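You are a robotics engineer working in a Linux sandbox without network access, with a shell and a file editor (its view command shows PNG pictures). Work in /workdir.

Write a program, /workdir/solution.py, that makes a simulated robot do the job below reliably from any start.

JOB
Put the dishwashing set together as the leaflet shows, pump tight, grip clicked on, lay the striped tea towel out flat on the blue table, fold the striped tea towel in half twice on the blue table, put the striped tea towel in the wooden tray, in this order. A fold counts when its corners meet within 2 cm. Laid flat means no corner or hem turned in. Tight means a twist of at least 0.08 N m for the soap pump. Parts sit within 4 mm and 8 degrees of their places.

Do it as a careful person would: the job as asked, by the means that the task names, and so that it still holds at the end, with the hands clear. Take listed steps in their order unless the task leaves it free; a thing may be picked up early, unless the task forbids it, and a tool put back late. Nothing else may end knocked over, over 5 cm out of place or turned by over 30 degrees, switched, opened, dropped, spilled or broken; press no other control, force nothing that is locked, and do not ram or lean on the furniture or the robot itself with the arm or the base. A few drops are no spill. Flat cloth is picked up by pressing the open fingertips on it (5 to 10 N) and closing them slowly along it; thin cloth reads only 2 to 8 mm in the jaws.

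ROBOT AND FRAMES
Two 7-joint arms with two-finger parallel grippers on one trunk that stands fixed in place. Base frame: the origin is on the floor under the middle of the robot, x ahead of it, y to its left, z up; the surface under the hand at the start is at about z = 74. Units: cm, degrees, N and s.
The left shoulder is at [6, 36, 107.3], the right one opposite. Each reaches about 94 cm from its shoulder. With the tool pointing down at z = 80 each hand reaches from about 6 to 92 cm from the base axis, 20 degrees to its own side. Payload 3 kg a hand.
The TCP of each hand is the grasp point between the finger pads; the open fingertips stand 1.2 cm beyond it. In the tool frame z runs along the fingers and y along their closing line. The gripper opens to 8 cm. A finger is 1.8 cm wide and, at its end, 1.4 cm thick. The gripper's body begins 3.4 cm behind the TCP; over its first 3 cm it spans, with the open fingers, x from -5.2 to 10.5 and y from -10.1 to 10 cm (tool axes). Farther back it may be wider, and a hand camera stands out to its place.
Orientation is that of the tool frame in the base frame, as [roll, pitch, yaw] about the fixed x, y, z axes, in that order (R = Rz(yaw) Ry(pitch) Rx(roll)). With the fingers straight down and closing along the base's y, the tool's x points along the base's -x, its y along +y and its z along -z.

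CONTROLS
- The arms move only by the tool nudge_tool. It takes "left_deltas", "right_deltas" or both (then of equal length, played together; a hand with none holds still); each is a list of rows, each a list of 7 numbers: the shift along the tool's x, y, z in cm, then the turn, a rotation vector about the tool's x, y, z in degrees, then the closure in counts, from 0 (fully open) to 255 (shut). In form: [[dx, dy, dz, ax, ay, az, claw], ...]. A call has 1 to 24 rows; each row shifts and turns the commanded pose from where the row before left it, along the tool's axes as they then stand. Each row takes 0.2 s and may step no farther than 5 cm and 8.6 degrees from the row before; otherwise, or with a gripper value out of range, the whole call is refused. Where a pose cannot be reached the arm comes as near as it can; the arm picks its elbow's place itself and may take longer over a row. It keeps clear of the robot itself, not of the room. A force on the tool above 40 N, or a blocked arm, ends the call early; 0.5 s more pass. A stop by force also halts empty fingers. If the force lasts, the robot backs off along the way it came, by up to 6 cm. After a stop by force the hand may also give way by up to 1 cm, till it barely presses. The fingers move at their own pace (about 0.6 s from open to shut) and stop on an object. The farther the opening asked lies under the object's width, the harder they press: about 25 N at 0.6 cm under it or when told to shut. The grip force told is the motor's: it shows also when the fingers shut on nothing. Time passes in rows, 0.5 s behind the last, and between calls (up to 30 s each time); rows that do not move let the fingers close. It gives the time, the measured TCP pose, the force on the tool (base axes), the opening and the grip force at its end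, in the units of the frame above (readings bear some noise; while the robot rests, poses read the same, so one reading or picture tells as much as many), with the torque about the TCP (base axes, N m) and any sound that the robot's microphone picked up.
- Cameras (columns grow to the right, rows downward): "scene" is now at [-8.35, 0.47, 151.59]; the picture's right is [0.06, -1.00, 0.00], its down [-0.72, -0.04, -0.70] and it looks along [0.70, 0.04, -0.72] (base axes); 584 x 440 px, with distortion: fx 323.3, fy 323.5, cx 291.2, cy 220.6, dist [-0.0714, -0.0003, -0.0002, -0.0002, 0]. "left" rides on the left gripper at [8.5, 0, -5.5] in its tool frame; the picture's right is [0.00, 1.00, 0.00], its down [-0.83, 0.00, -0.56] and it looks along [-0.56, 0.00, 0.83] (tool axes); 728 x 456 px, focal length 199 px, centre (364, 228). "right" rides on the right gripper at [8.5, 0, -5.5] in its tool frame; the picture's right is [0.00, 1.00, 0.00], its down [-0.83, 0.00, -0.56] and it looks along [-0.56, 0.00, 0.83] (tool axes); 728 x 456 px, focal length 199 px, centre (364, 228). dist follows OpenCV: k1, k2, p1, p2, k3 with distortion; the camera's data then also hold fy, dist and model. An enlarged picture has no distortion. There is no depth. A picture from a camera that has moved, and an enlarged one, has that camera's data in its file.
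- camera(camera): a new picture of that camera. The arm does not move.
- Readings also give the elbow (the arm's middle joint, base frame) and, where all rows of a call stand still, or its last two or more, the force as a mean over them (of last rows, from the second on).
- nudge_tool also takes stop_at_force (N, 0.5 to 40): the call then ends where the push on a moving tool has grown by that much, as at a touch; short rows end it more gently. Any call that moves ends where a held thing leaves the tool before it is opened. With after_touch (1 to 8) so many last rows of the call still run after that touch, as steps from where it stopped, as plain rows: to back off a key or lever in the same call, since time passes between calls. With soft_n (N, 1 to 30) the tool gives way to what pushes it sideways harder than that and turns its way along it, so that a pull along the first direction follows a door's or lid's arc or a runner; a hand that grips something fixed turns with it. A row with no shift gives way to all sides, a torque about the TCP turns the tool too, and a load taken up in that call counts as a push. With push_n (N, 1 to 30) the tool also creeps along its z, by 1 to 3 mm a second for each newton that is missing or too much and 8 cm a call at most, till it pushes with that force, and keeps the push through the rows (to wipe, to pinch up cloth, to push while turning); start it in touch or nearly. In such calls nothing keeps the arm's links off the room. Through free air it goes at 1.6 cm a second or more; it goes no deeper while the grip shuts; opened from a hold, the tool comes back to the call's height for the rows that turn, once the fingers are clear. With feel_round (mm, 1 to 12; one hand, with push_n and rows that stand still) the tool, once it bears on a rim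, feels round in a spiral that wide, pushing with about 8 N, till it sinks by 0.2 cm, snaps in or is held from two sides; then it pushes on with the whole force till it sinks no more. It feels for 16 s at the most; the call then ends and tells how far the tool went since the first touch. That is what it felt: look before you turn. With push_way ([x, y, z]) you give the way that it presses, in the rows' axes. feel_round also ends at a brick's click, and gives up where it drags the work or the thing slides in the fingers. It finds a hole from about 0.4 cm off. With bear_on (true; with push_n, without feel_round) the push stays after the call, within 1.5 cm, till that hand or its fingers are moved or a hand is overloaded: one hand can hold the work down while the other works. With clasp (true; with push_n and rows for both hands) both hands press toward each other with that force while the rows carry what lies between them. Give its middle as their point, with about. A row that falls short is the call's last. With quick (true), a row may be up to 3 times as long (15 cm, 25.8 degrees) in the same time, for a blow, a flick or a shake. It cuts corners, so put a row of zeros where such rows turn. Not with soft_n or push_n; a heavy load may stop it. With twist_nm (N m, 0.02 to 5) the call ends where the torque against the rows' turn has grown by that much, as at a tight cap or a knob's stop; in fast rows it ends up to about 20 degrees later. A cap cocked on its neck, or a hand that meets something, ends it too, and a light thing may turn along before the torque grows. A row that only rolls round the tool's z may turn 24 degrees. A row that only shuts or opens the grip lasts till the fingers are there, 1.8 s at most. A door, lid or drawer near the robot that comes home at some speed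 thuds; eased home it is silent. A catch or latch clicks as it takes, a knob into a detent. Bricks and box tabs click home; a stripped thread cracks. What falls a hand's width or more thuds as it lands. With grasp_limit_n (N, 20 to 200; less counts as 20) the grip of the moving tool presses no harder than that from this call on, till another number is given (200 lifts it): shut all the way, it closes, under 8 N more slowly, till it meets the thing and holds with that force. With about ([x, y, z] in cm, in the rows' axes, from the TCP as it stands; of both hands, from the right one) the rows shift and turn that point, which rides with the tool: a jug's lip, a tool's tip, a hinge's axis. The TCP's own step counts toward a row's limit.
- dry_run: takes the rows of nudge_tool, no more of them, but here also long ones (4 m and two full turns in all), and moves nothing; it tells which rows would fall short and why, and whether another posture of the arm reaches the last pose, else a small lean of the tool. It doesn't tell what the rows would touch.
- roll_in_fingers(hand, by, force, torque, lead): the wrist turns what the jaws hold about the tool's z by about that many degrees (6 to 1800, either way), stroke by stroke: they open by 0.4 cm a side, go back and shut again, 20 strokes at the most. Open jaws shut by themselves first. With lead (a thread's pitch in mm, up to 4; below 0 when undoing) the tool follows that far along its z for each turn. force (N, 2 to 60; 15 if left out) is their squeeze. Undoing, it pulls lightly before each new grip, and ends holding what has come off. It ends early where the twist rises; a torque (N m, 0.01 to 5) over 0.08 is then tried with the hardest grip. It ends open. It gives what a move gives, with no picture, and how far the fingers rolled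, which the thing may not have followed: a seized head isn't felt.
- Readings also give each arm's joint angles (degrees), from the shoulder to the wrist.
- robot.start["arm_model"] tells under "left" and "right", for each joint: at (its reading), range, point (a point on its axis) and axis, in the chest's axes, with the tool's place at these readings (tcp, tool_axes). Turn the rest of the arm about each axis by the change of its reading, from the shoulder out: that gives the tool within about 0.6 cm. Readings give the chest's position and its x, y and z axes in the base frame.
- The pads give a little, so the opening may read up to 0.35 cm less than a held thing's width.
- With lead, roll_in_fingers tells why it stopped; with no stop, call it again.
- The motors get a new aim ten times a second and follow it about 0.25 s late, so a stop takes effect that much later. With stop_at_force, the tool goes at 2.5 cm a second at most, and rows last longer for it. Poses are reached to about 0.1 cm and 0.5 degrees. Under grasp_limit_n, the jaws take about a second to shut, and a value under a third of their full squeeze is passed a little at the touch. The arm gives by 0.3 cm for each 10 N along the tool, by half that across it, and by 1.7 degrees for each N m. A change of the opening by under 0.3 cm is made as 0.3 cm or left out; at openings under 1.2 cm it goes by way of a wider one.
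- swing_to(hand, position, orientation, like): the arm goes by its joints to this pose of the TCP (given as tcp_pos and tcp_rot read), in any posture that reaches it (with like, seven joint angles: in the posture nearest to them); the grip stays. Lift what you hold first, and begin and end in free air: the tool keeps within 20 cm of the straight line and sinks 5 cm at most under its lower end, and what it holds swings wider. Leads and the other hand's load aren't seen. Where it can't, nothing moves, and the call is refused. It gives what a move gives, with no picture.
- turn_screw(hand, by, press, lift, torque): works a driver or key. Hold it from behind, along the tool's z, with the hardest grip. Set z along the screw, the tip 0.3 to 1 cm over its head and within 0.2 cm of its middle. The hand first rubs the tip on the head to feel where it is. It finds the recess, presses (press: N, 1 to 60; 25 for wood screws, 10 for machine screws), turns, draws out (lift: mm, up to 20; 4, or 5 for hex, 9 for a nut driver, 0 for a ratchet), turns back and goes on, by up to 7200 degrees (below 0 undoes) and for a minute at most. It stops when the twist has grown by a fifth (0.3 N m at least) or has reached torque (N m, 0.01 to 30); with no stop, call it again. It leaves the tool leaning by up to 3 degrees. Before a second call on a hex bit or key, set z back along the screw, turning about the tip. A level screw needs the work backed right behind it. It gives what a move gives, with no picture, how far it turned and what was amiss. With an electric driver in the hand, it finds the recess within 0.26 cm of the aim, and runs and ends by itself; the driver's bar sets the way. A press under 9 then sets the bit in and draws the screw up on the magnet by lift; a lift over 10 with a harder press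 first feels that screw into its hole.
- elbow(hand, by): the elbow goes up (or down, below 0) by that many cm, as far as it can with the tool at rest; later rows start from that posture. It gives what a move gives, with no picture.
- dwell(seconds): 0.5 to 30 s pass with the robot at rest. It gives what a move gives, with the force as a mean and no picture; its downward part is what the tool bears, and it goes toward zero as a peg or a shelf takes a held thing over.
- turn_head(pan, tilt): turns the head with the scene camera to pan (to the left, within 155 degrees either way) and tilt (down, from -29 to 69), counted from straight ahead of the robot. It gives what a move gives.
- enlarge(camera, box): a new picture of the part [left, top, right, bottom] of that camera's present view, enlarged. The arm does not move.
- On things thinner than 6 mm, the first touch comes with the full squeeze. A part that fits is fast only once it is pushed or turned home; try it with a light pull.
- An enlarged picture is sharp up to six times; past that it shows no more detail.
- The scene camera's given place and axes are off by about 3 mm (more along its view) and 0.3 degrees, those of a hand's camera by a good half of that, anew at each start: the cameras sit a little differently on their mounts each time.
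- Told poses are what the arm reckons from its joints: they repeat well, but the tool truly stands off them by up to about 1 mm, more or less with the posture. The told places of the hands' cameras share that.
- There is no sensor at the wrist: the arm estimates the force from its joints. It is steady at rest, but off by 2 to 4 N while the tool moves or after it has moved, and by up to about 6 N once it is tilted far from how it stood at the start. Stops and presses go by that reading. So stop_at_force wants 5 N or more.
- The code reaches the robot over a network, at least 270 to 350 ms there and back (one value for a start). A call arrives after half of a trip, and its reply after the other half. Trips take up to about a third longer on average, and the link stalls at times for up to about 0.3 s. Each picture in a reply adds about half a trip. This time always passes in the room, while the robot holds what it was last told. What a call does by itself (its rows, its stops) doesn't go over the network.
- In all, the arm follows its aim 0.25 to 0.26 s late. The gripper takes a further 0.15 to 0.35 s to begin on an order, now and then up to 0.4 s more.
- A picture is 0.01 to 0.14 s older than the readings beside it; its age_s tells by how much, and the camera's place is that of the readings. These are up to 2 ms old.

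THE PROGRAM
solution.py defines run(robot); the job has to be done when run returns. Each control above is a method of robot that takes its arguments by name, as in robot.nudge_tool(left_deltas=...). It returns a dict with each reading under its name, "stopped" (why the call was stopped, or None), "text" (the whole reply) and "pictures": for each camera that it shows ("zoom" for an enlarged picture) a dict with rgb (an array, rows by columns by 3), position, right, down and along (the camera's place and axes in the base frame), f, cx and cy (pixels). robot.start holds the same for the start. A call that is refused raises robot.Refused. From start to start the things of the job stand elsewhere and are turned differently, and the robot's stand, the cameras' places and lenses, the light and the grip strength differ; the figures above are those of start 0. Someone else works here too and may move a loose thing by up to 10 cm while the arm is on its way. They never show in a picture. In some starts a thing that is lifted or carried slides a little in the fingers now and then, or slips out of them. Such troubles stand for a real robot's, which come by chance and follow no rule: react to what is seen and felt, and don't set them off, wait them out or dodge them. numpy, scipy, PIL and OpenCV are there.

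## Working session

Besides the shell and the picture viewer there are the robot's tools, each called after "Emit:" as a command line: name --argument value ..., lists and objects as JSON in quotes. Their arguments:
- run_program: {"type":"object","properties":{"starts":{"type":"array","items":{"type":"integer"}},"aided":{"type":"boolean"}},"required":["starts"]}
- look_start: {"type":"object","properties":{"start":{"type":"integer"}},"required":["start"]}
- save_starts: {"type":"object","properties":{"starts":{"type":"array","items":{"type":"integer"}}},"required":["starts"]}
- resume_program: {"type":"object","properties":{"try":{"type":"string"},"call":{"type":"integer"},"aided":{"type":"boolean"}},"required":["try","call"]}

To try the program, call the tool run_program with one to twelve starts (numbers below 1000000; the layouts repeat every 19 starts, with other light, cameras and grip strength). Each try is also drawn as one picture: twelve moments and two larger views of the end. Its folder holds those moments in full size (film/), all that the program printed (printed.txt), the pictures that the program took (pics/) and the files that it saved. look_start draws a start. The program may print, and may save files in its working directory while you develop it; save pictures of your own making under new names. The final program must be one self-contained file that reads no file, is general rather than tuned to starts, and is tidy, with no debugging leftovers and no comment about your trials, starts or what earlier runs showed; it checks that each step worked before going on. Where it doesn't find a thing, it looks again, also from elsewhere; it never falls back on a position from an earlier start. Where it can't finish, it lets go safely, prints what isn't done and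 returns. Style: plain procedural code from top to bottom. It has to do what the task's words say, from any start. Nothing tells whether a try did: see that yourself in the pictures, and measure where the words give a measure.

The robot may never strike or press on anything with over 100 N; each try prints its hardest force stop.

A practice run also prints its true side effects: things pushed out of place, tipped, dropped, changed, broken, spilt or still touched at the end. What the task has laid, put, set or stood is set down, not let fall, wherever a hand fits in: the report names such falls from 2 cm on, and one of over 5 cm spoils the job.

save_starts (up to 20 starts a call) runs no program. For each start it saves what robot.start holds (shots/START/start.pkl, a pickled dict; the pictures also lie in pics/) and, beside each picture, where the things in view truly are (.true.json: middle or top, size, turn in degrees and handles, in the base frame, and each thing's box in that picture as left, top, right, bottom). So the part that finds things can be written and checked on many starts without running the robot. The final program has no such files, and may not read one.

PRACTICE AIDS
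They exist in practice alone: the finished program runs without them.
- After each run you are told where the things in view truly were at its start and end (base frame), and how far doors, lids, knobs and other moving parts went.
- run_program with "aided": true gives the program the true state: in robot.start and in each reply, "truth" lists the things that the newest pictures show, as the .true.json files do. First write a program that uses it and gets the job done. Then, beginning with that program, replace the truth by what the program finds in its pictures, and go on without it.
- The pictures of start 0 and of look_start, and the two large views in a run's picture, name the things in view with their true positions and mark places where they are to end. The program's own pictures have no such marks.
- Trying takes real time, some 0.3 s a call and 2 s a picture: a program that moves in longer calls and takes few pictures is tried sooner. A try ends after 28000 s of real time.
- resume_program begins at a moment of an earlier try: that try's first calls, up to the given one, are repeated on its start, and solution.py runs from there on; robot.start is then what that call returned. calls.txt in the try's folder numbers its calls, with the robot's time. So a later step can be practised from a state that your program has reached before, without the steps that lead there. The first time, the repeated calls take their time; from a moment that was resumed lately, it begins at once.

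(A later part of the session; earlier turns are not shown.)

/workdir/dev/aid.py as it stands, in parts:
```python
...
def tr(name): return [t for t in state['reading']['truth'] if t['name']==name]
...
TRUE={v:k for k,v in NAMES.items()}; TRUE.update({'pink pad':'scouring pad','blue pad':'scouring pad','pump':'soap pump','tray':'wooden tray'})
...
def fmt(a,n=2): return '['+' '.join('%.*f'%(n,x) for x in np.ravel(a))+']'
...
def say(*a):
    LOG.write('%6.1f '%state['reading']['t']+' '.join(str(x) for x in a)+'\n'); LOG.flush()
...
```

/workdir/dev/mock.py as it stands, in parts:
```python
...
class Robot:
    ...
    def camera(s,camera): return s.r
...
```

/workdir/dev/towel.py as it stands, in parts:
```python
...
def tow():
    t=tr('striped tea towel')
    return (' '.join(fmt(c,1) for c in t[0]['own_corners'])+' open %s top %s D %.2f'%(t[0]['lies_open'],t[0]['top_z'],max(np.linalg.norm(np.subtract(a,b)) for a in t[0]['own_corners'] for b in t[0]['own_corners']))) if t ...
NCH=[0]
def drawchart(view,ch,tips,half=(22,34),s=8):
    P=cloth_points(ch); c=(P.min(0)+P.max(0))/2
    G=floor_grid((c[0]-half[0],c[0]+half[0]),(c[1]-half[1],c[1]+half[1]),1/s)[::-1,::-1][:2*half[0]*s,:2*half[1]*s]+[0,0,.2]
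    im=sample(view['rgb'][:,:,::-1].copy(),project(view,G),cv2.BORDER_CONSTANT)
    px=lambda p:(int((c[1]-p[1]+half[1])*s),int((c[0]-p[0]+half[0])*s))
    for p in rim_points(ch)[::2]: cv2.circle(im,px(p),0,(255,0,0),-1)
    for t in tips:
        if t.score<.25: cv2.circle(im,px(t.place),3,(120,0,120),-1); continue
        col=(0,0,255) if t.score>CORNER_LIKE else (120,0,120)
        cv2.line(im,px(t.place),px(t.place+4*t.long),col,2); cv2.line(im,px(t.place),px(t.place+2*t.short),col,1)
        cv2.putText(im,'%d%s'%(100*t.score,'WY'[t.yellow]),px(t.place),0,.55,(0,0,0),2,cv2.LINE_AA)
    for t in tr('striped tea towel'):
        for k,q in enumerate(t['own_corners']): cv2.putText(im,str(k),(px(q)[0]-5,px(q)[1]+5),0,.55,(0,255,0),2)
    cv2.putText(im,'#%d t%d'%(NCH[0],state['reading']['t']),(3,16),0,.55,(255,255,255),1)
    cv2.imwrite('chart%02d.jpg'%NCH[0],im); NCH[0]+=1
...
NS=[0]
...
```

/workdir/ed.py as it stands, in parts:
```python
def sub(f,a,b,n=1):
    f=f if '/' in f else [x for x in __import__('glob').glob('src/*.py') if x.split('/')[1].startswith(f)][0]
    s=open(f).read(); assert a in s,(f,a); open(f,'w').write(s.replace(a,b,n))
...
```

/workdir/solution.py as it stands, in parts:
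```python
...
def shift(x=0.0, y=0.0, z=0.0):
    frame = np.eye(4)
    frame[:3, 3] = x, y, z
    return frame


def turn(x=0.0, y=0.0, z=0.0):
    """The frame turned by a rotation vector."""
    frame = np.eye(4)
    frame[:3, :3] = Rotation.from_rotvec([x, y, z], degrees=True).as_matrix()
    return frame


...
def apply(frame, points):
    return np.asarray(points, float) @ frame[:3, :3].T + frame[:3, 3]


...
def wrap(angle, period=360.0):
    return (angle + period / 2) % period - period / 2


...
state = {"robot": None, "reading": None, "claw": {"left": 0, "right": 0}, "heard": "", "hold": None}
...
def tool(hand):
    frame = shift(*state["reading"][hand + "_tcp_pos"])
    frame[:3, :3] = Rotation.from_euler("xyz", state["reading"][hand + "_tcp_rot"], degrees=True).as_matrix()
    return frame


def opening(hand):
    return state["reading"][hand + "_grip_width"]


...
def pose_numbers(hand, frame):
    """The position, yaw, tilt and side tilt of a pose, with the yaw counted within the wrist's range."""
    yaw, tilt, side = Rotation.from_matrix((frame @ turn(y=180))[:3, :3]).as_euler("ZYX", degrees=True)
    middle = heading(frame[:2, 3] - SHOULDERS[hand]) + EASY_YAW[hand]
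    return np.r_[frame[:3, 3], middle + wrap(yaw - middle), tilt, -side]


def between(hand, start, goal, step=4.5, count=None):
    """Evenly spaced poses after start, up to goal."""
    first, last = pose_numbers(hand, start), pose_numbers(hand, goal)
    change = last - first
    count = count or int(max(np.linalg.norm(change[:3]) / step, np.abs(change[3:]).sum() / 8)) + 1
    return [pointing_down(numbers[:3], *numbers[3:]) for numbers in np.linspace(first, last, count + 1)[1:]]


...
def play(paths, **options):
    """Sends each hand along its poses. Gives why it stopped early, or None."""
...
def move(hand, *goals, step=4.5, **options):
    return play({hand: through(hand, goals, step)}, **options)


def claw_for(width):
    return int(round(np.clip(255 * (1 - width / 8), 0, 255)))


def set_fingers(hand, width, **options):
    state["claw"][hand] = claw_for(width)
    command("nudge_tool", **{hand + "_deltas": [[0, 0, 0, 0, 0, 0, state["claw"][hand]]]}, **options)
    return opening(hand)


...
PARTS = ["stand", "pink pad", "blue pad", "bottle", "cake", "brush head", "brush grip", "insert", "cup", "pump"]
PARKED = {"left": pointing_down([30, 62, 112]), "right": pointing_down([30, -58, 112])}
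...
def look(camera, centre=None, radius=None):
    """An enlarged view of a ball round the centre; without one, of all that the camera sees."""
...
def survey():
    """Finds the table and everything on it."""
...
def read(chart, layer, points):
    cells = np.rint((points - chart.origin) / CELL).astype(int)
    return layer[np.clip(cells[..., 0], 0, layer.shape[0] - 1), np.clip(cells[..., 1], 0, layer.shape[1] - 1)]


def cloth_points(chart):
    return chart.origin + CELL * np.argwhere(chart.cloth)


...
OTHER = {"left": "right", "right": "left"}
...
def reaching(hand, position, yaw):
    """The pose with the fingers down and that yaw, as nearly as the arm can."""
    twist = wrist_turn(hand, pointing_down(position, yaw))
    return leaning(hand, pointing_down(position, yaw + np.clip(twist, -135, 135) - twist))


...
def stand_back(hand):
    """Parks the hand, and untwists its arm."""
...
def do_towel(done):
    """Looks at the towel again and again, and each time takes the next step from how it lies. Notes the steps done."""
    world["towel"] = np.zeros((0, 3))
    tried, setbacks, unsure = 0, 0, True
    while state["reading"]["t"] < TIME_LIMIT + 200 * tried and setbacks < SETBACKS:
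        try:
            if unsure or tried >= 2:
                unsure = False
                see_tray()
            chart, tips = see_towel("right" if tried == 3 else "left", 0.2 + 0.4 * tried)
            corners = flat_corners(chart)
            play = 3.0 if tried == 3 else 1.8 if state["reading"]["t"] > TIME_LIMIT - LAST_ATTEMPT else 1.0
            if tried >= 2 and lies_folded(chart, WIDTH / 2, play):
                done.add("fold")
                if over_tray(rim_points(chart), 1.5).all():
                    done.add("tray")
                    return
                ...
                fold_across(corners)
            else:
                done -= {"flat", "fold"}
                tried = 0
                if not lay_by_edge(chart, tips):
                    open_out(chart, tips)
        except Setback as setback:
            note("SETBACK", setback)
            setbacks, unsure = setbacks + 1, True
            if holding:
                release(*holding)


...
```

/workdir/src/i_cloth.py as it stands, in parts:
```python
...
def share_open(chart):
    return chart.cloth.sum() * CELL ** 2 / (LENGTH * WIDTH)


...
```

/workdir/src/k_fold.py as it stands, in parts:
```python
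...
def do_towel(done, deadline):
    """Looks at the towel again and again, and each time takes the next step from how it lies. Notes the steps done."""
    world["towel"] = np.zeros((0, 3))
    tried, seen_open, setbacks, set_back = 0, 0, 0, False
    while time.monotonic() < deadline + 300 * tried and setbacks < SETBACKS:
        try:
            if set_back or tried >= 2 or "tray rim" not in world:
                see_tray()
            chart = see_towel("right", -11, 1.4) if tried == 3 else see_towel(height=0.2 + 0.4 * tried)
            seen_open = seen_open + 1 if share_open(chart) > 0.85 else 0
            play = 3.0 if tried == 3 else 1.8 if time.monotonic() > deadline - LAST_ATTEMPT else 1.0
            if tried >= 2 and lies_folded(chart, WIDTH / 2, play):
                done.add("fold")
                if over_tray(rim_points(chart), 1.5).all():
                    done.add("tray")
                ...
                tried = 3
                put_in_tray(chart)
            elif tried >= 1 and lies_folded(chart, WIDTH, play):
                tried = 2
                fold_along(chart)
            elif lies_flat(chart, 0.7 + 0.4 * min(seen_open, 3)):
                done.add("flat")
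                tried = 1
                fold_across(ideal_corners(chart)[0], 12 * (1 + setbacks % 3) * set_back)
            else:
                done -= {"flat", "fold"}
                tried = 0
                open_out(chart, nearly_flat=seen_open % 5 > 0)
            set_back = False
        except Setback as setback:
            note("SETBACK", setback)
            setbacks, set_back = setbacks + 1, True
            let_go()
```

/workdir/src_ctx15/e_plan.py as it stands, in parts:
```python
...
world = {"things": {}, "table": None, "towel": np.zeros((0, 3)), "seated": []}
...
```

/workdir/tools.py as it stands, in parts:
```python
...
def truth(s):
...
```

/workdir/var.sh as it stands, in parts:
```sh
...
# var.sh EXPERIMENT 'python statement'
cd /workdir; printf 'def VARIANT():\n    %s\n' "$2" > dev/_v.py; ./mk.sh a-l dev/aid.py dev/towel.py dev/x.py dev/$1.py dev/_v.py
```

```bash
cd /workdir && sed -n 215,297p src/h_set.py; cat ed.py
```

```text
    points = MODELS["organizer"]["points"]
    points = points[points[:, 2] > 2.9][::3]
    trees = {name: cKDTree(own_points([name])[:, :2]) for name in ["stand", "leaflet", *SEATS]}
    rated = []
    for centre in floor_grid((front + 7, back - 7), (left - 24, left - 6), 1.5).reshape(-1, 3):
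        for yaw in range(-90, 91, 10):
            place = shift(*centre) @ turn(z=heading(world["things"]["organizer"][:2, 0]) + yaw)
            flat = apply(place, points)[:, :2]
            edge = min(flat[:, 0].min() - front, left - flat[:, 1].max())
            if edge < 2.5 or not leaves_room_for_towel(place):
                continue
            gaps = {name: tree.query(flat)[0].min() for name, tree in trees.items()}
            if min(gaps["stand"], gaps["leaflet"]) > 1.8:
                in_way = [name for name in SEATS if gaps[name] < (4.5 if name == "pump" else 1.5)]
                reach = np.abs(np.linalg.norm(flat - SHOULDERS["left"], axis=1) - 52).max()
                room = np.minimum([edge, *gaps.values()], 6).sum() / 2 + min(gaps["pump"], 9) / 3
                behind = centre[0] > world["things"]["leaflet"][0, 3]
                rated.append((room - 1.5 * len(in_way) - max(reach - 16, 0) - abs(yaw) / 45 - 2 * behind, place, in_way))
    return [option[1:] for option in sorted(rated, key=lambda option: -option[0])]


def could_be_filled(place):
    """Whether the hand would have room to put each part on its seat, were the organizer at this place."""
    things, enough = world["things"], True
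    world["things"] = {"stand": things["stand"], "leaflet": things["leaflet"], "organizer": place}
    for name, seat in SEATS.items():
        hold, frame = STANDING_HOLDS[name], raised(seat_of(name), seat.over)
        enough = enough and any(merit > 0.5 for grasps in grasp_kinds(hold)
                                for merit, _ in roomy([frame @ grasp for grasp in grasps], hold, 0.4, seat.under))
        world["things"][name] = seat_of(name) @ turn(z=180)
    world["things"] = things
    return enough


def out_of_organizers_way(part, frame):
    middle = middle_of(part, frame)
    return middle[1] < spot(0, LEFT + 2)[1] and np.linalg.norm(middle - middle_of("organizer")) > 17


def shift_organizer():
    """Carries the empty organizer, by its partition, to the end of the table. Loose parts in its way are moved first."""
    for _ in range(8):
        if leaves_room_for_towel(shift(y=2) @ world["things"]["organizer"]):
            return
        takes, stuck = ways_to_take(PARTITION, sum(grasp_kinds(PARTITION), []), world["things"]["organizer"]), set()
        for place, in_way in organizer_places():
            change = place @ inverse(world["things"]["organizer"])
            options = [option for option in takes if stuck.isdisjoint(in_way) and roomy([change @ option[1]], PARTITION, 0.8, in_way)]
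            take = first_in_reach(options) if options and could_be_filled(place) else None
            if take is None or first_in_reach([(0, change @ take)]) is None:
                continue
            if not in_way:
                carry_over(PARTITION, take, change @ take)
                break
            if move_aside(in_way[0], out_of_organizers_way):
                break
            stuck.add(in_way[0])
        else:
            make_room("organizer", out_of_organizers_way)
    raise Setback("there is no room for the organizer beside the towel's place")


def persist(step, hold):
    """Does a step with the held kind of part, and after a setback finds that part again and starts over."""
    for attempt in range(8):
        try:
            if attempt:
                free_hand()
                if not still_there(state["hold"].part):
                    look_for(state["hold"].part)
            state["hold"] = hold
            return step()
        except Setback as setback:
            note("SETBACK", setback)
    raise Setback(f"the {hold.part} could not be put in its place")


def assemble():
    persist(shift_organizer, PARTITION)
    for name in SEATS:
        persist(lambda: seat_part(name), STANDING_HOLDS[name])


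def sub(f,a,b,n=1):
    f=f if '/' in f else [x for x in __import__('glob').glob('src/*.py') if x.split('/')[1].startswith(f)][0]
    s=open(f).read(); assert a in s,(f,a); open(f,'w').write(s.replace(a,b,n))
def func(f,name,new):
    """replace top-level def name by new text"""
    import re
    f=f if '/' in f else [x for x in __import__('glob').glob('src/*.py') if x.split('/')[1].startswith(f)][0]
    s=open(f).read(); m=re.search(r'^def %s\(.*?(?=\n\n\n|\Z)'%name,s,re.S|re.M); assert m,(f,name)
    open(f,'w').write(s[:m.start()]+new.strip('\n')+s[m.end():] if new else s[:m.start()]+s[m.end()+3:])
```

```bash
cd /workdir && python - <<'E'
from ed import *
sub('k','tried, seen_open, setbacks, set_back = 0, 0, 0, False','tried, seen_open, setbacks, unsure = 0, 0, 0, True')
sub('k','if set_back or tried >= 2 or "tray rim" not in world:','if unsure or tried >= 2:')
sub('k','12 * (1 + setbacks % 3) * set_back','12 * (1 + setbacks % 3) * unsure')
sub('k','            set_back = False\n','            unsure = False\n')
sub('k','setbacks, set_back = setbacks + 1, True','setbacks, unsure = setbacks + 1, True')
sub('dev/towel.py',"'%d%s'%(100*t.score,'WY'[t.yellow])","'%d'%(100*t.score)")
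E
cat > dev/b2.py <<'E'
import pickle, traceback
T0=time.time(); CAP=[70*60]
def corners_true():
    t=tr('striped tea towel'); return np.array(t[0]['own_corners']) if t else None
def pairs():
    c=corners_true()
    if c is None: return ''
    d=np.linalg.norm(c[:,None]-c,axis=2)+99*np.eye(4); return 'P '+fmt(d.min(1))
_note2=note
def note(kind,*a):
    if kind=='chart':
        t=tr('striped tea towel')
        pickle.dump(dict(origin=a[1].origin,cloth=np.packbits(a[1].cloth),yellow=np.packbits(a[1].yellow),shape=a[1].cloth.shape,truth=t,tray=world['things']['tray']),open('chart%02d.pkl'%NCH[0],'wb'))
        if share_open(a[1])<.6: pickle.dump(dict(view={k:a[0][k] for k in('position','right','down','along','f','cx','cy','rgb','table_blueness')},table=world['table']),open('view%02d.pkl'%NCH[0],'wb'))
        say('REAL %.0f min'%((time.time()-T0)/60),pairs(),[(t.get('centre'),t.get('yaw')) for t in tr('wooden tray')])
    if kind=='ridge':
        say(kind,a[0],opening('left'),opening('right'),'z%.2f'%tool('left')[2,3],tow())
        if a[0]!=1:
            v=look('left',apply(tool('left'),[1.5,0,0.3]),6)
            cv2.imwrite('snap%03d.jpg'%NS[0],cv2.resize(v['rgb'][:,:,::-1],(480,300),interpolation=cv2.INTER_AREA)); say('snap',NS[0]); NS[0]+=1
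        return
    if kind=='pressed':
        r=state['reading']; say(kind,*['%s %s F%s T%s'%(h[0],fmt(pose_numbers(h,tool(h)),2),r[h+'_contact_force'],r[h+'_ft_torque']) for h in a],tow()); return
    _note2(kind,*a)
_command2=command
def command(name,**k):
    if time.time()-T0>CAP[0]: raise TimeoutError
    return _command2(name,**k)
def traced(name):
    f=globals()[name]
    def g(*a,**k):
        say('>>',name); return f(*a,**k)
    globals()[name]=g
for n in ('fold_across','fold_along','put_in_tray','open_out','spread','see_tray','do_towel','let_go'): traced(n)
NSC=[0]
def scene_shot(tag,centre):
    v=look('scene',centre,21 if tag!='fold_across' else 30)
    pickle.dump(dict(view={k:v[k] for k in('position','right','down','along','f','cx','cy','rgb','table_blueness')},tag=tag,truth=tr('striped tea towel'),chart=NCH[0]-1,table=world['table'],tray=world['things']['tray']),open('scene%02d.pkl'%NSC[0],'wb')); NSC[0]+=1
DICE=np.random.default_rng()
_along=fold_along
def fold_along(chart):
    global TENT
    TENT=float(DICE.choice([5.0,6.2,7.4])); say('TENT',TENT)
    for h in OTHER: stand_back(h)
    scene_shot('fold_along',np.r_[cloth_points(chart).mean(0),74])
    return _along(chart)
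_carry2=carry_cloth
def carry_cloth(goals,step=4.0,**o):
    who=sys._getframe(1).f_code.co_name
    _carry2(goals,step,**o)
    if who in('fold_across','put_in_tray','fold_along'): say('  at',who,*[fmt(tool(h)[:3,3],1) for h in goals],*[opening(h) for h in goals],tow())
_lay=lay_down
def lay_down(span,end):
    ch=_lay(span,end); say('laid',end,tow())
    pickle.dump(dict(origin=ch.origin,cloth=np.packbits(ch.cloth),yellow=np.packbits(ch.yellow),shape=ch.cloth.shape,truth=tr('striped tea towel'),tray=world['things']['tray'],hands={h:tool(h) for h in OTHER}),open('laid%04d.pkl'%state['reading']['t'],'wb'))
    return ch
def throw_parts():
    ty=world['things']['tray'][1,3]; f=world['table'][0][0]
    play({hand: between(hand, tool(hand), PARKED[hand], count=24) for hand in PARKED})
    T=state['robot'].camera(camera='scene')['truth']
    L=[t for t in T if t['name'] in TRUE.values() and t['name'] not in('wooden tray','pump stand') and t['centre'][1]-ty<(72 if 'organ' not in t['name'] else 78)]
    for t in sorted(L,key=lambda t:-t['centre'][2]):
        c=np.array(t['centre']); yaw=t['yaw']; z=max(2*c[2]-74-1.8,75.5)
        if 'organ' in t['name']: c[:2]+=2.1*turn(z=yaw)[:2,0]; yaw+=90; z=76.6
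        if 'pad' in t['name']: z=78
        if 'pump' in t['name']: z=76
        yaw=wrap(yaw+45,180)-45
        state['claw']['left']=claw_for(4 if 'organ' in t['name'] else 7.5)
        try:
            move('left',reaching('left',np.r_[c[:2],98],yaw),reaching('left',np.r_[c[:2],z],yaw)); set_fingers('left',0)
            move('left',reaching('left',np.r_[c[:2],98],yaw),reaching('left',np.array([max(f-8,22),ty+112,98]),-20)); set_fingers('left',8)
        except Setback as e: say('clear',e)
    del world['things']['organizer']
    for t in T:
        if t['name']=='pump stand': world['things']['stand']=shift(*t['centre'][:2],74)@turn(z=t['yaw'])
def run(robot):
    state.update(robot=robot,reading=robot.start); PARTS.clear()
    try:
        survey(); throw_parts()
        while 1:
            done=set(); do_towel(done,time.monotonic()+1e5); say('DONE',sorted(done),tow())
    except TimeoutError: say('TIMEOUT')
    except Exception: say('ERR',traceback.format_exc()[-1500:])
    say('END REAL %.0f min'%((time.time()-T0)/60))
E
./mk.sh a-l dev/aid.py dev/towel.py dev/b2.py; cat dev/mock.py; cat src/e_plan.py; python -m pyflakes solution.py 2>/dev/null | head
```

```text
2422 solution.py
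# kinematic mock: python dev/mock.py LAYOUT
import sys,pickle,numpy as np,os
sys.path.insert(0,'/workdir')
from tools import truth
os.chdir('/tmp'); g={}; exec(compile(open('/workdir/solution.py').read(),'solution.py','exec'),g)
R=g['Rotation']; s=int(sys.argv[1]); st=pickle.load(open(f'/workdir/shots/{s}/start.pkl','rb'))
class Robot:
    Refused=ValueError
    def __init__(s): st['truth']=[t for t in truth(int(sys.argv[1])) if 'towel' not in t['name']]; s.start=st; s.r=dict(st); s.r['text']=''; s.r['stopped']=None
    def nudge_tool(s,left_deltas=None,right_deltas=None,**k):
        r=dict(s.r)
        for h,rows in(('left',left_deltas),('right',right_deltas)):
            if not rows: continue
            assert len(rows)<=24
            F=g['shift'](*r[h+'_tcp_pos']); F[:3,:3]=R.from_euler('xyz',r[h+'_tcp_rot'],degrees=True).as_matrix()
            for w in rows:
                assert np.linalg.norm(w[:3])<=5.001 and (np.linalg.norm(w[3:6])<=8.6 or abs(w[3])+abs(w[4])==0),w
                F=F@g['shift'](*w[:3])@g['turn'](*w[3:6])
                a,t=g['arm_stretch'](h,F),g['wrist_turn'](h,F)
                if not 20.5<a<71 or abs(t)>150: print('  out',h,F[:3,3].round(),'stretch %.0f twist %.0f'%(a,t))
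                if 'stop_at_force' in k and left_deltas and right_deltas and np.linalg.norm(w[:3])>0 and w is rows[len(rows)//3]: break
            r[h+'_tcp_pos']=F[:3,3].tolist(); r[h+'_tcp_rot']=R.from_matrix(F[:3,:3]).as_euler('xyz',degrees=True).tolist()
            r[h+'_grip_width']=max(8*(1-w[6]/255),.3); r[h+'_gripper_force']=20*(w[6]==255)
        r['t']+=.2*len(left_deltas or right_deltas)+.8; s.r=r; return r
    def dwell(s,**k): return s.r
    def dry_run(s,**k): return ''
    def camera(s,camera): return s.r
    def enlarge(s,camera,box): return dict(pictures={'zoom':st['pictures']['right']})
def chart_of(view,height=0):
    (f,b),(r,l)=g['world']['table']; G=g['floor_grid']((f,b),(r,l),.2)[...,:2]-g['spot'](2.5,2.5)[:2]
    c=(G>0).all(-1)&(G<[31,45]).all(-1); return g['Chart'](np.array([f,r]),c,c&(G[...,0]%3.875<1.55))
g['chart_of']=chart_of
g['say']=lambda *a:0
g['drawchart']=lambda *a:0
g['run'](Robot())
# ---------------------------------------------------------------- keeping clear of things

# Boxes in the tool frame, each (lowest corner, highest corner).
HAND_BOXES = [((-1.7, -10.2, -5.0), (1.7, 10.2, -3.4)), ((-2.4, -10.2, -8.0), (2.4, 10.2, -5.0)),
              ((-3.2, -10.2, -11.5), (3.2, 10.2, -8.0)), ((-5.2, -1.7, -8.9), (0.0, 1.7, -4.3)),
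              ((7.2, -1.5, -8.7), (11.0, 1.5, -4.5)), ((0.0, -1.5, -11.5), (9.0, 1.5, -6.4)),
              ((-4.6, -4.6, -16.0), (4.6, 4.6, -11.5)), ((-6.0, -6.0, -27.0), (6.0, 6.0, -16.0))]
FINGER_STEPS = [(-0.3, 1.2, 1.5), (-1.8, -0.3, 2.0), (-3.4, -1.8, 2.6)]
CORNERS = np.array([[x, y, z] for x in (0, 1) for y in (0, 1) for z in (0, 1)])
world = {"things": {}, "table": None, "towel": np.zeros((0, 3)), "seated": []}


def finger_boxes(narrowest, widest):
    """The room that the fingers take up between two openings."""
    return [((-0.9, min(inner, outer), back), (0.9, max(inner, outer), front))
            for back, front, thickness in FINGER_STEPS
            for inner, outer in np.outer([-1, 1], [narrowest / 2, widest / 2 + thickness])]


def obstacles(*but):
    things = [apply(frame, MODELS[name]["points"]) for name, frame in world["things"].items() if name not in but]
    return np.concatenate([world["towel"], *things])


def clearance(pose, boxes, points):
    """The least gap between the boxes at this tool pose and the points, up to 3 cm."""
    low, high = np.moveaxis(np.array(boxes, float), 1, 0)
    local = apply(inverse(pose), points)
    local = local[((local > low.min(0) - 3) & (local < high.max(0) + 3)).all(1)]
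    beyond = np.maximum(low[:, None] - local, local - high[:, None])
    return (np.linalg.norm(np.maximum(beyond, 0), axis=-1) + np.minimum(beyond.max(-1), 0)).min(initial=3.0)


def height_over_table(pose, boxes):
    low, high = np.moveaxis(np.array(boxes, float), 1, 0)
    return apply(pose, low[:, None] + CORNERS * (high - low)[:, None])[..., 2].min() - TABLE


def room_at(pose, fingers, points, own=np.zeros((0, 3))):
    """The least gap round the hand at a pose and on its way in. Only the fingers may touch the own points."""
    gaps = [height_over_table(pose, HAND_BOXES), height_over_table(pose, fingers) + 0.8,
            clearance(pose, HAND_BOXES, own) + 0.8]
    for back in (0, 2.5, 5, 7.5):
        if min(gaps) > 0:
            gaps.append(clearance(pose @ shift(z=-back), HAND_BOXES + fingers, points))
    return min(gaps)


def way_over(hand, start, goal, boxes, points):
    """Stops from start to goal that lead up, across and down, no higher and no farther round than is needed to pass the points."""
    best = None
    sideways = np.cross([0, 0, 1], unit(goal[:3, 3] - start[:3, 3]))
    for detour in (0, 9, -9, 18, -18):
        for height in min(start[2, 3], goal[2, 3]) + np.arange(0, 24, 2.0):
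            up, down = (raised(pose, max(height - pose[2, 3], 0)) for pose in (start, goal))
            middle = shift(*detour * sideways) @ between(hand, up, down, count=2)[0]
            gap = min(min(clearance(pose, boxes, points), height_over_table(pose, boxes), arm_stretch(hand, pose) - 20.5)
                      for pose in between(hand, up, middle, 2.0) + between(hand, middle, down, 2.0))
            if best is None or gap > best[0] + 0.2:
                best = gap, [up, middle, down, goal]
            if gap > 1.5:
                break
        if best[0] > 1:
            break
    note("way", best[0], detour)
    return best[1]


def travel(hand, goal, load=(), but=()):
    """Takes the hand, and the load's boxes, over everything to the goal."""
    boxes = HAND_BOXES + finger_boxes(opening(hand), max(opening(hand), 8 - state["claw"][hand] * 8 / 255)) + list(load)
    stopped = move(hand, *way_over(hand, tool(hand), goal, boxes, obstacles(*but)))
    if stopped:
        raise Setback(f"the {hand} hand was stopped on its way: {stopped}")
    if np.linalg.norm(tool(hand)[:3, 3] - goal[:3, 3]) > 1.5:
        raise Setback(f"the {hand} hand fell short")
```

```bash
cd /workdir && cat > dev/mock2.py <<'E'
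# kinematic mock with recorded charts: python dev/mock2.py RUNSTART
import sys,pickle,numpy as np,os,glob,time
sys.path.insert(0,'/workdir')
from tools import truth
os.makedirs('/tmp/mk',exist_ok=True); os.chdir('/tmp/mk'); g={}; exec(compile(open('/workdir/solution.py').read(),'solution.py','exec'),g)
R=g['Rotation']; s=int(sys.argv[1].split('start')[1])%19; st=pickle.load(open(f'/workdir/shots/{s}/start.pkl','rb'))
F=sorted(glob.glob(f'/workdir/runs/{sys.argv[1]}/chart*.pkl'))
def load(f):
    d=pickle.load(open(f,'rb')); n=np.prod(d['shape']); u=lambda k:np.unpackbits(d[k])[:n].reshape(d['shape']).astype(bool)
    return g['Chart'](d['origin'],u('cloth'),u('yellow')),d
class Robot:
    Refused=ValueError
    def __init__(s): st['truth']=[t for t in truth(int(sys.argv[1].split('start')[1])%19) if 'towel' not in t['name']]; s.start=st; s.r=dict(st); s.r['text']=''; s.r['stopped']=None
    def nudge_tool(s,left_deltas=None,right_deltas=None,**k):
        r=dict(s.r)
        if left_deltas and right_deltas: assert len(left_deltas)==len(right_deltas)
        for h,rows in(('left',left_deltas),('right',right_deltas)):
            if not rows: continue
            assert len(rows)<=24
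            F=g['shift'](*r[h+'_tcp_pos']); F[:3,:3]=R.from_euler('xyz',r[h+'_tcp_rot'],degrees=True).as_matrix()
            for w in rows:
                assert np.linalg.norm(w[:3])<=5.001 and (np.linalg.norm(w[3:6])<=8.6 or abs(w[3])+abs(w[4])==0),w
                F=F@g['shift'](*w[:3])@g['turn'](*w[3:6])
                a,t=g['arm_stretch'](h,F),g['wrist_turn'](h,F)
                if not 20.5<a<71 or abs(t)>150: print('  out',h,F[:3,3].round(),'stretch %.0f twist %.0f'%(a,t),[sys._getframe(i).f_code.co_name for i in range(4,8)])
                if 'stop_at_force' in k and left_deltas and right_deltas and len(rows)>3 and w[2]**2<.01 and w is rows[len(rows)//3]: break
            r[h+'_tcp_pos']=F[:3,3].tolist(); r[h+'_tcp_rot']=R.from_matrix(F[:3,:3]).as_euler('xyz',degrees=True).tolist()
            r[h+'_grip_width']=max(8*(1-w[6]/255),.3); r[h+'_gripper_force']=20*(w[6]==255); r[h+'_contact_force']=[0,0,k.get('push_n',0)]
        r['t']+=.2*len(left_deltas or right_deltas)+.8; s.r=r; return r
    def swing_to(s,**k): return s.r
    def dwell(s,**k): return s.r
    def dry_run(s,**k): return dict(text='')
    def camera(s,camera): return s.r
    def enlarge(s,camera,box): return dict(pictures={'zoom':st['pictures']['right']})
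K=[0]
def chart_of(view,height=0):
    if sys._getframe(1).f_code.co_name=='lay_down': return load(F[min(K[0],len(F)-1)])[0]
    if K[0]>=len(F): raise TimeoutError
    K[0]+=1; return load(F[K[0]-1])[0]
g['chart_of']=chart_of; g['drawchart']=lambda *a:0; g['find']=lambda *a,**k:True
g['covers_table']=lambda *a:np.random.rand()<.5
def survey():
    g['learn_lenses'](); g['true_world'](st['truth']); g['world']['things']['organizer']=np.eye(4)
g['survey']=survey
t=time.time(); g['run'](Robot()); print(time.time()-t); print(open('log.txt').read()[-int(sys.argv[2]):])
E
timeout 250 python dev/mock2.py 067_start61 2500 | cut -c1-200
```

```text
4.178698778152466
.00 0.00] F[0, 0, 6] T[0.0, 0.0, 0.0] r [57.90 -6.50 75.50 0.00 -0.00 0.00] F[0, 0, 6] T[0.0, 0.0, 0.0] 
 245.2 REAL 0 min  [([60.0, -27.0, 75.1], -90.0)]
 245.2 chart #0 area 0.37 
 245.2 flat [0.4 1.6 0.7 0.1] 7.8 7.0
 245.2 >> open_out
 245.2 tip [46.6 11.8] 0.33
 249.6 take right [49.5 7.2 75.3 20.6 -0.0 -0.0] -2.5 5.0
 258.8 pressed r [49.52 7.23 75.50 20.62 -0.00 0.00] F[0, 0, 8] T[0.0, 0.0, 0.0] 
 261.2 pinch 0.3 
 279.6 REAL 0 min  [([60.0, -27.0, 75.1], -90.0)]
 279.6 chart #0 area 0.53 
 279.6 tip [47.4 20.6] 1.00
 279.6 take left [51.9 21.4 75.3 -65.0 -0.0 0.0] 2.5 5.0
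 287.6 pressed l [51.89 21.40 75.50 -65.00 -0.00 -0.00] F[0, 0, 8] T[0.0, 0.0, 0.0] 
 290.0 pinch 0.3 
 296.8 span 44.0 [0, 0, 0] [0, 0, 0] 
 304.4 laid 4 
 304.4 choices [0.33 1.00] ['right', 'left'] [('right', '[75 31]', '1.94')]
 308.6 released ('right',) {} 
 312.6 REAL 0 min  [([60.0, -27.0, 75.1], -90.0)]
 312.6 chart #0 area 1.03 
 312.6 tip [72.4 -14.0] 1.00
 312.6 take right [68.1 -12.4 75.3 85.0 -0.0 -0.0] 2.5 5.0
 321.0 pressed r [68.12 -12.40 75.50 85.00 -0.00 0.00] F[0, 0, 8] T[0.0, 0.0, 0.0] 
 323.4 pinch 0.3 
 330.4 span 44.0 [0, 0, 0] [0, 0, 0] 
 338.0 laid 4 
 338.0 choices [1.00 0.88] ['right', 'left'] [('right', '[44 -2]', '1.88'), ('right', '[75 20]', '1.88'), ('left', '[75 20]', '2.00'), ('right', '[75 -2]', '1.85'), ('left', '[75 -2]', '1.97'), ('left
 342.2 released ('left',) {} 
 346.2 REAL 0 min  [([60.0, -27.0, 75.1], -90.0)]
 346.2 chart #0 area 0.52 
 346.2 tip [75.0 20.4] 1.00
 346.2 take left [70.6 19.2 75.3 -90.0 -0.0 -0.0] -2.5 5.0
 354.6 pressed l [70.60 19.22 75.50 -90.00 -0.00 0.00] F[0, 0, 8] T[0.0, 0.0, 0.0] 
 357.0 pinch 0.3 
 364.0 span 43.3 [0, 0, 0] [0, 0, 0] 
 371.6 laid 4 
 371.6 >> spread
 377.4 released ('left', 'right') {} 
 389.0 pressed l [57.90 24.50 75.50 0.00 -0.00 0.00] F[0, 0, 6] T[0.0, 0.0, 0.0] r [57.90 -6.50 75.50 0.00 -0.00 -0.00] F[0, 0, 6] T[0.0, 0.0, 0.0] 
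 402.0 REAL 0 min  [([60.0, -27.0, 75.1], -90.0)]
 402.0 chart #0 area 0.27 
 402.0 flat [0.2 0.2 0.7 0.3] 22.8 16.0
 402.0 >> open_out
 402.0 tip [65.8 7.8] 0.91
 406.4 take right [61.5 9.4 75.3 85.0 -0.0 -0.0] 2.5 5.0
 415.6 pressed r [61.52 9.40 75.50 85.00 -0.00 0.00] F[0, 0, 8] T[0.0, 0.0, 0.0] 
 418.0 pinch 0.3 
 436.2 REAL 0 min  [([60.0, -27.0, 75.1], -90.0)]
 436.2 chart #0 area 0.26 
 436.2 SETBACK the left hand cannot get at the towel
 436.2 >> let_go
 453.4 released ('right',) {} 
 453.4 >> see_tray
 464.6 TIMEOUT
 464.6 END REAL 0 min
```

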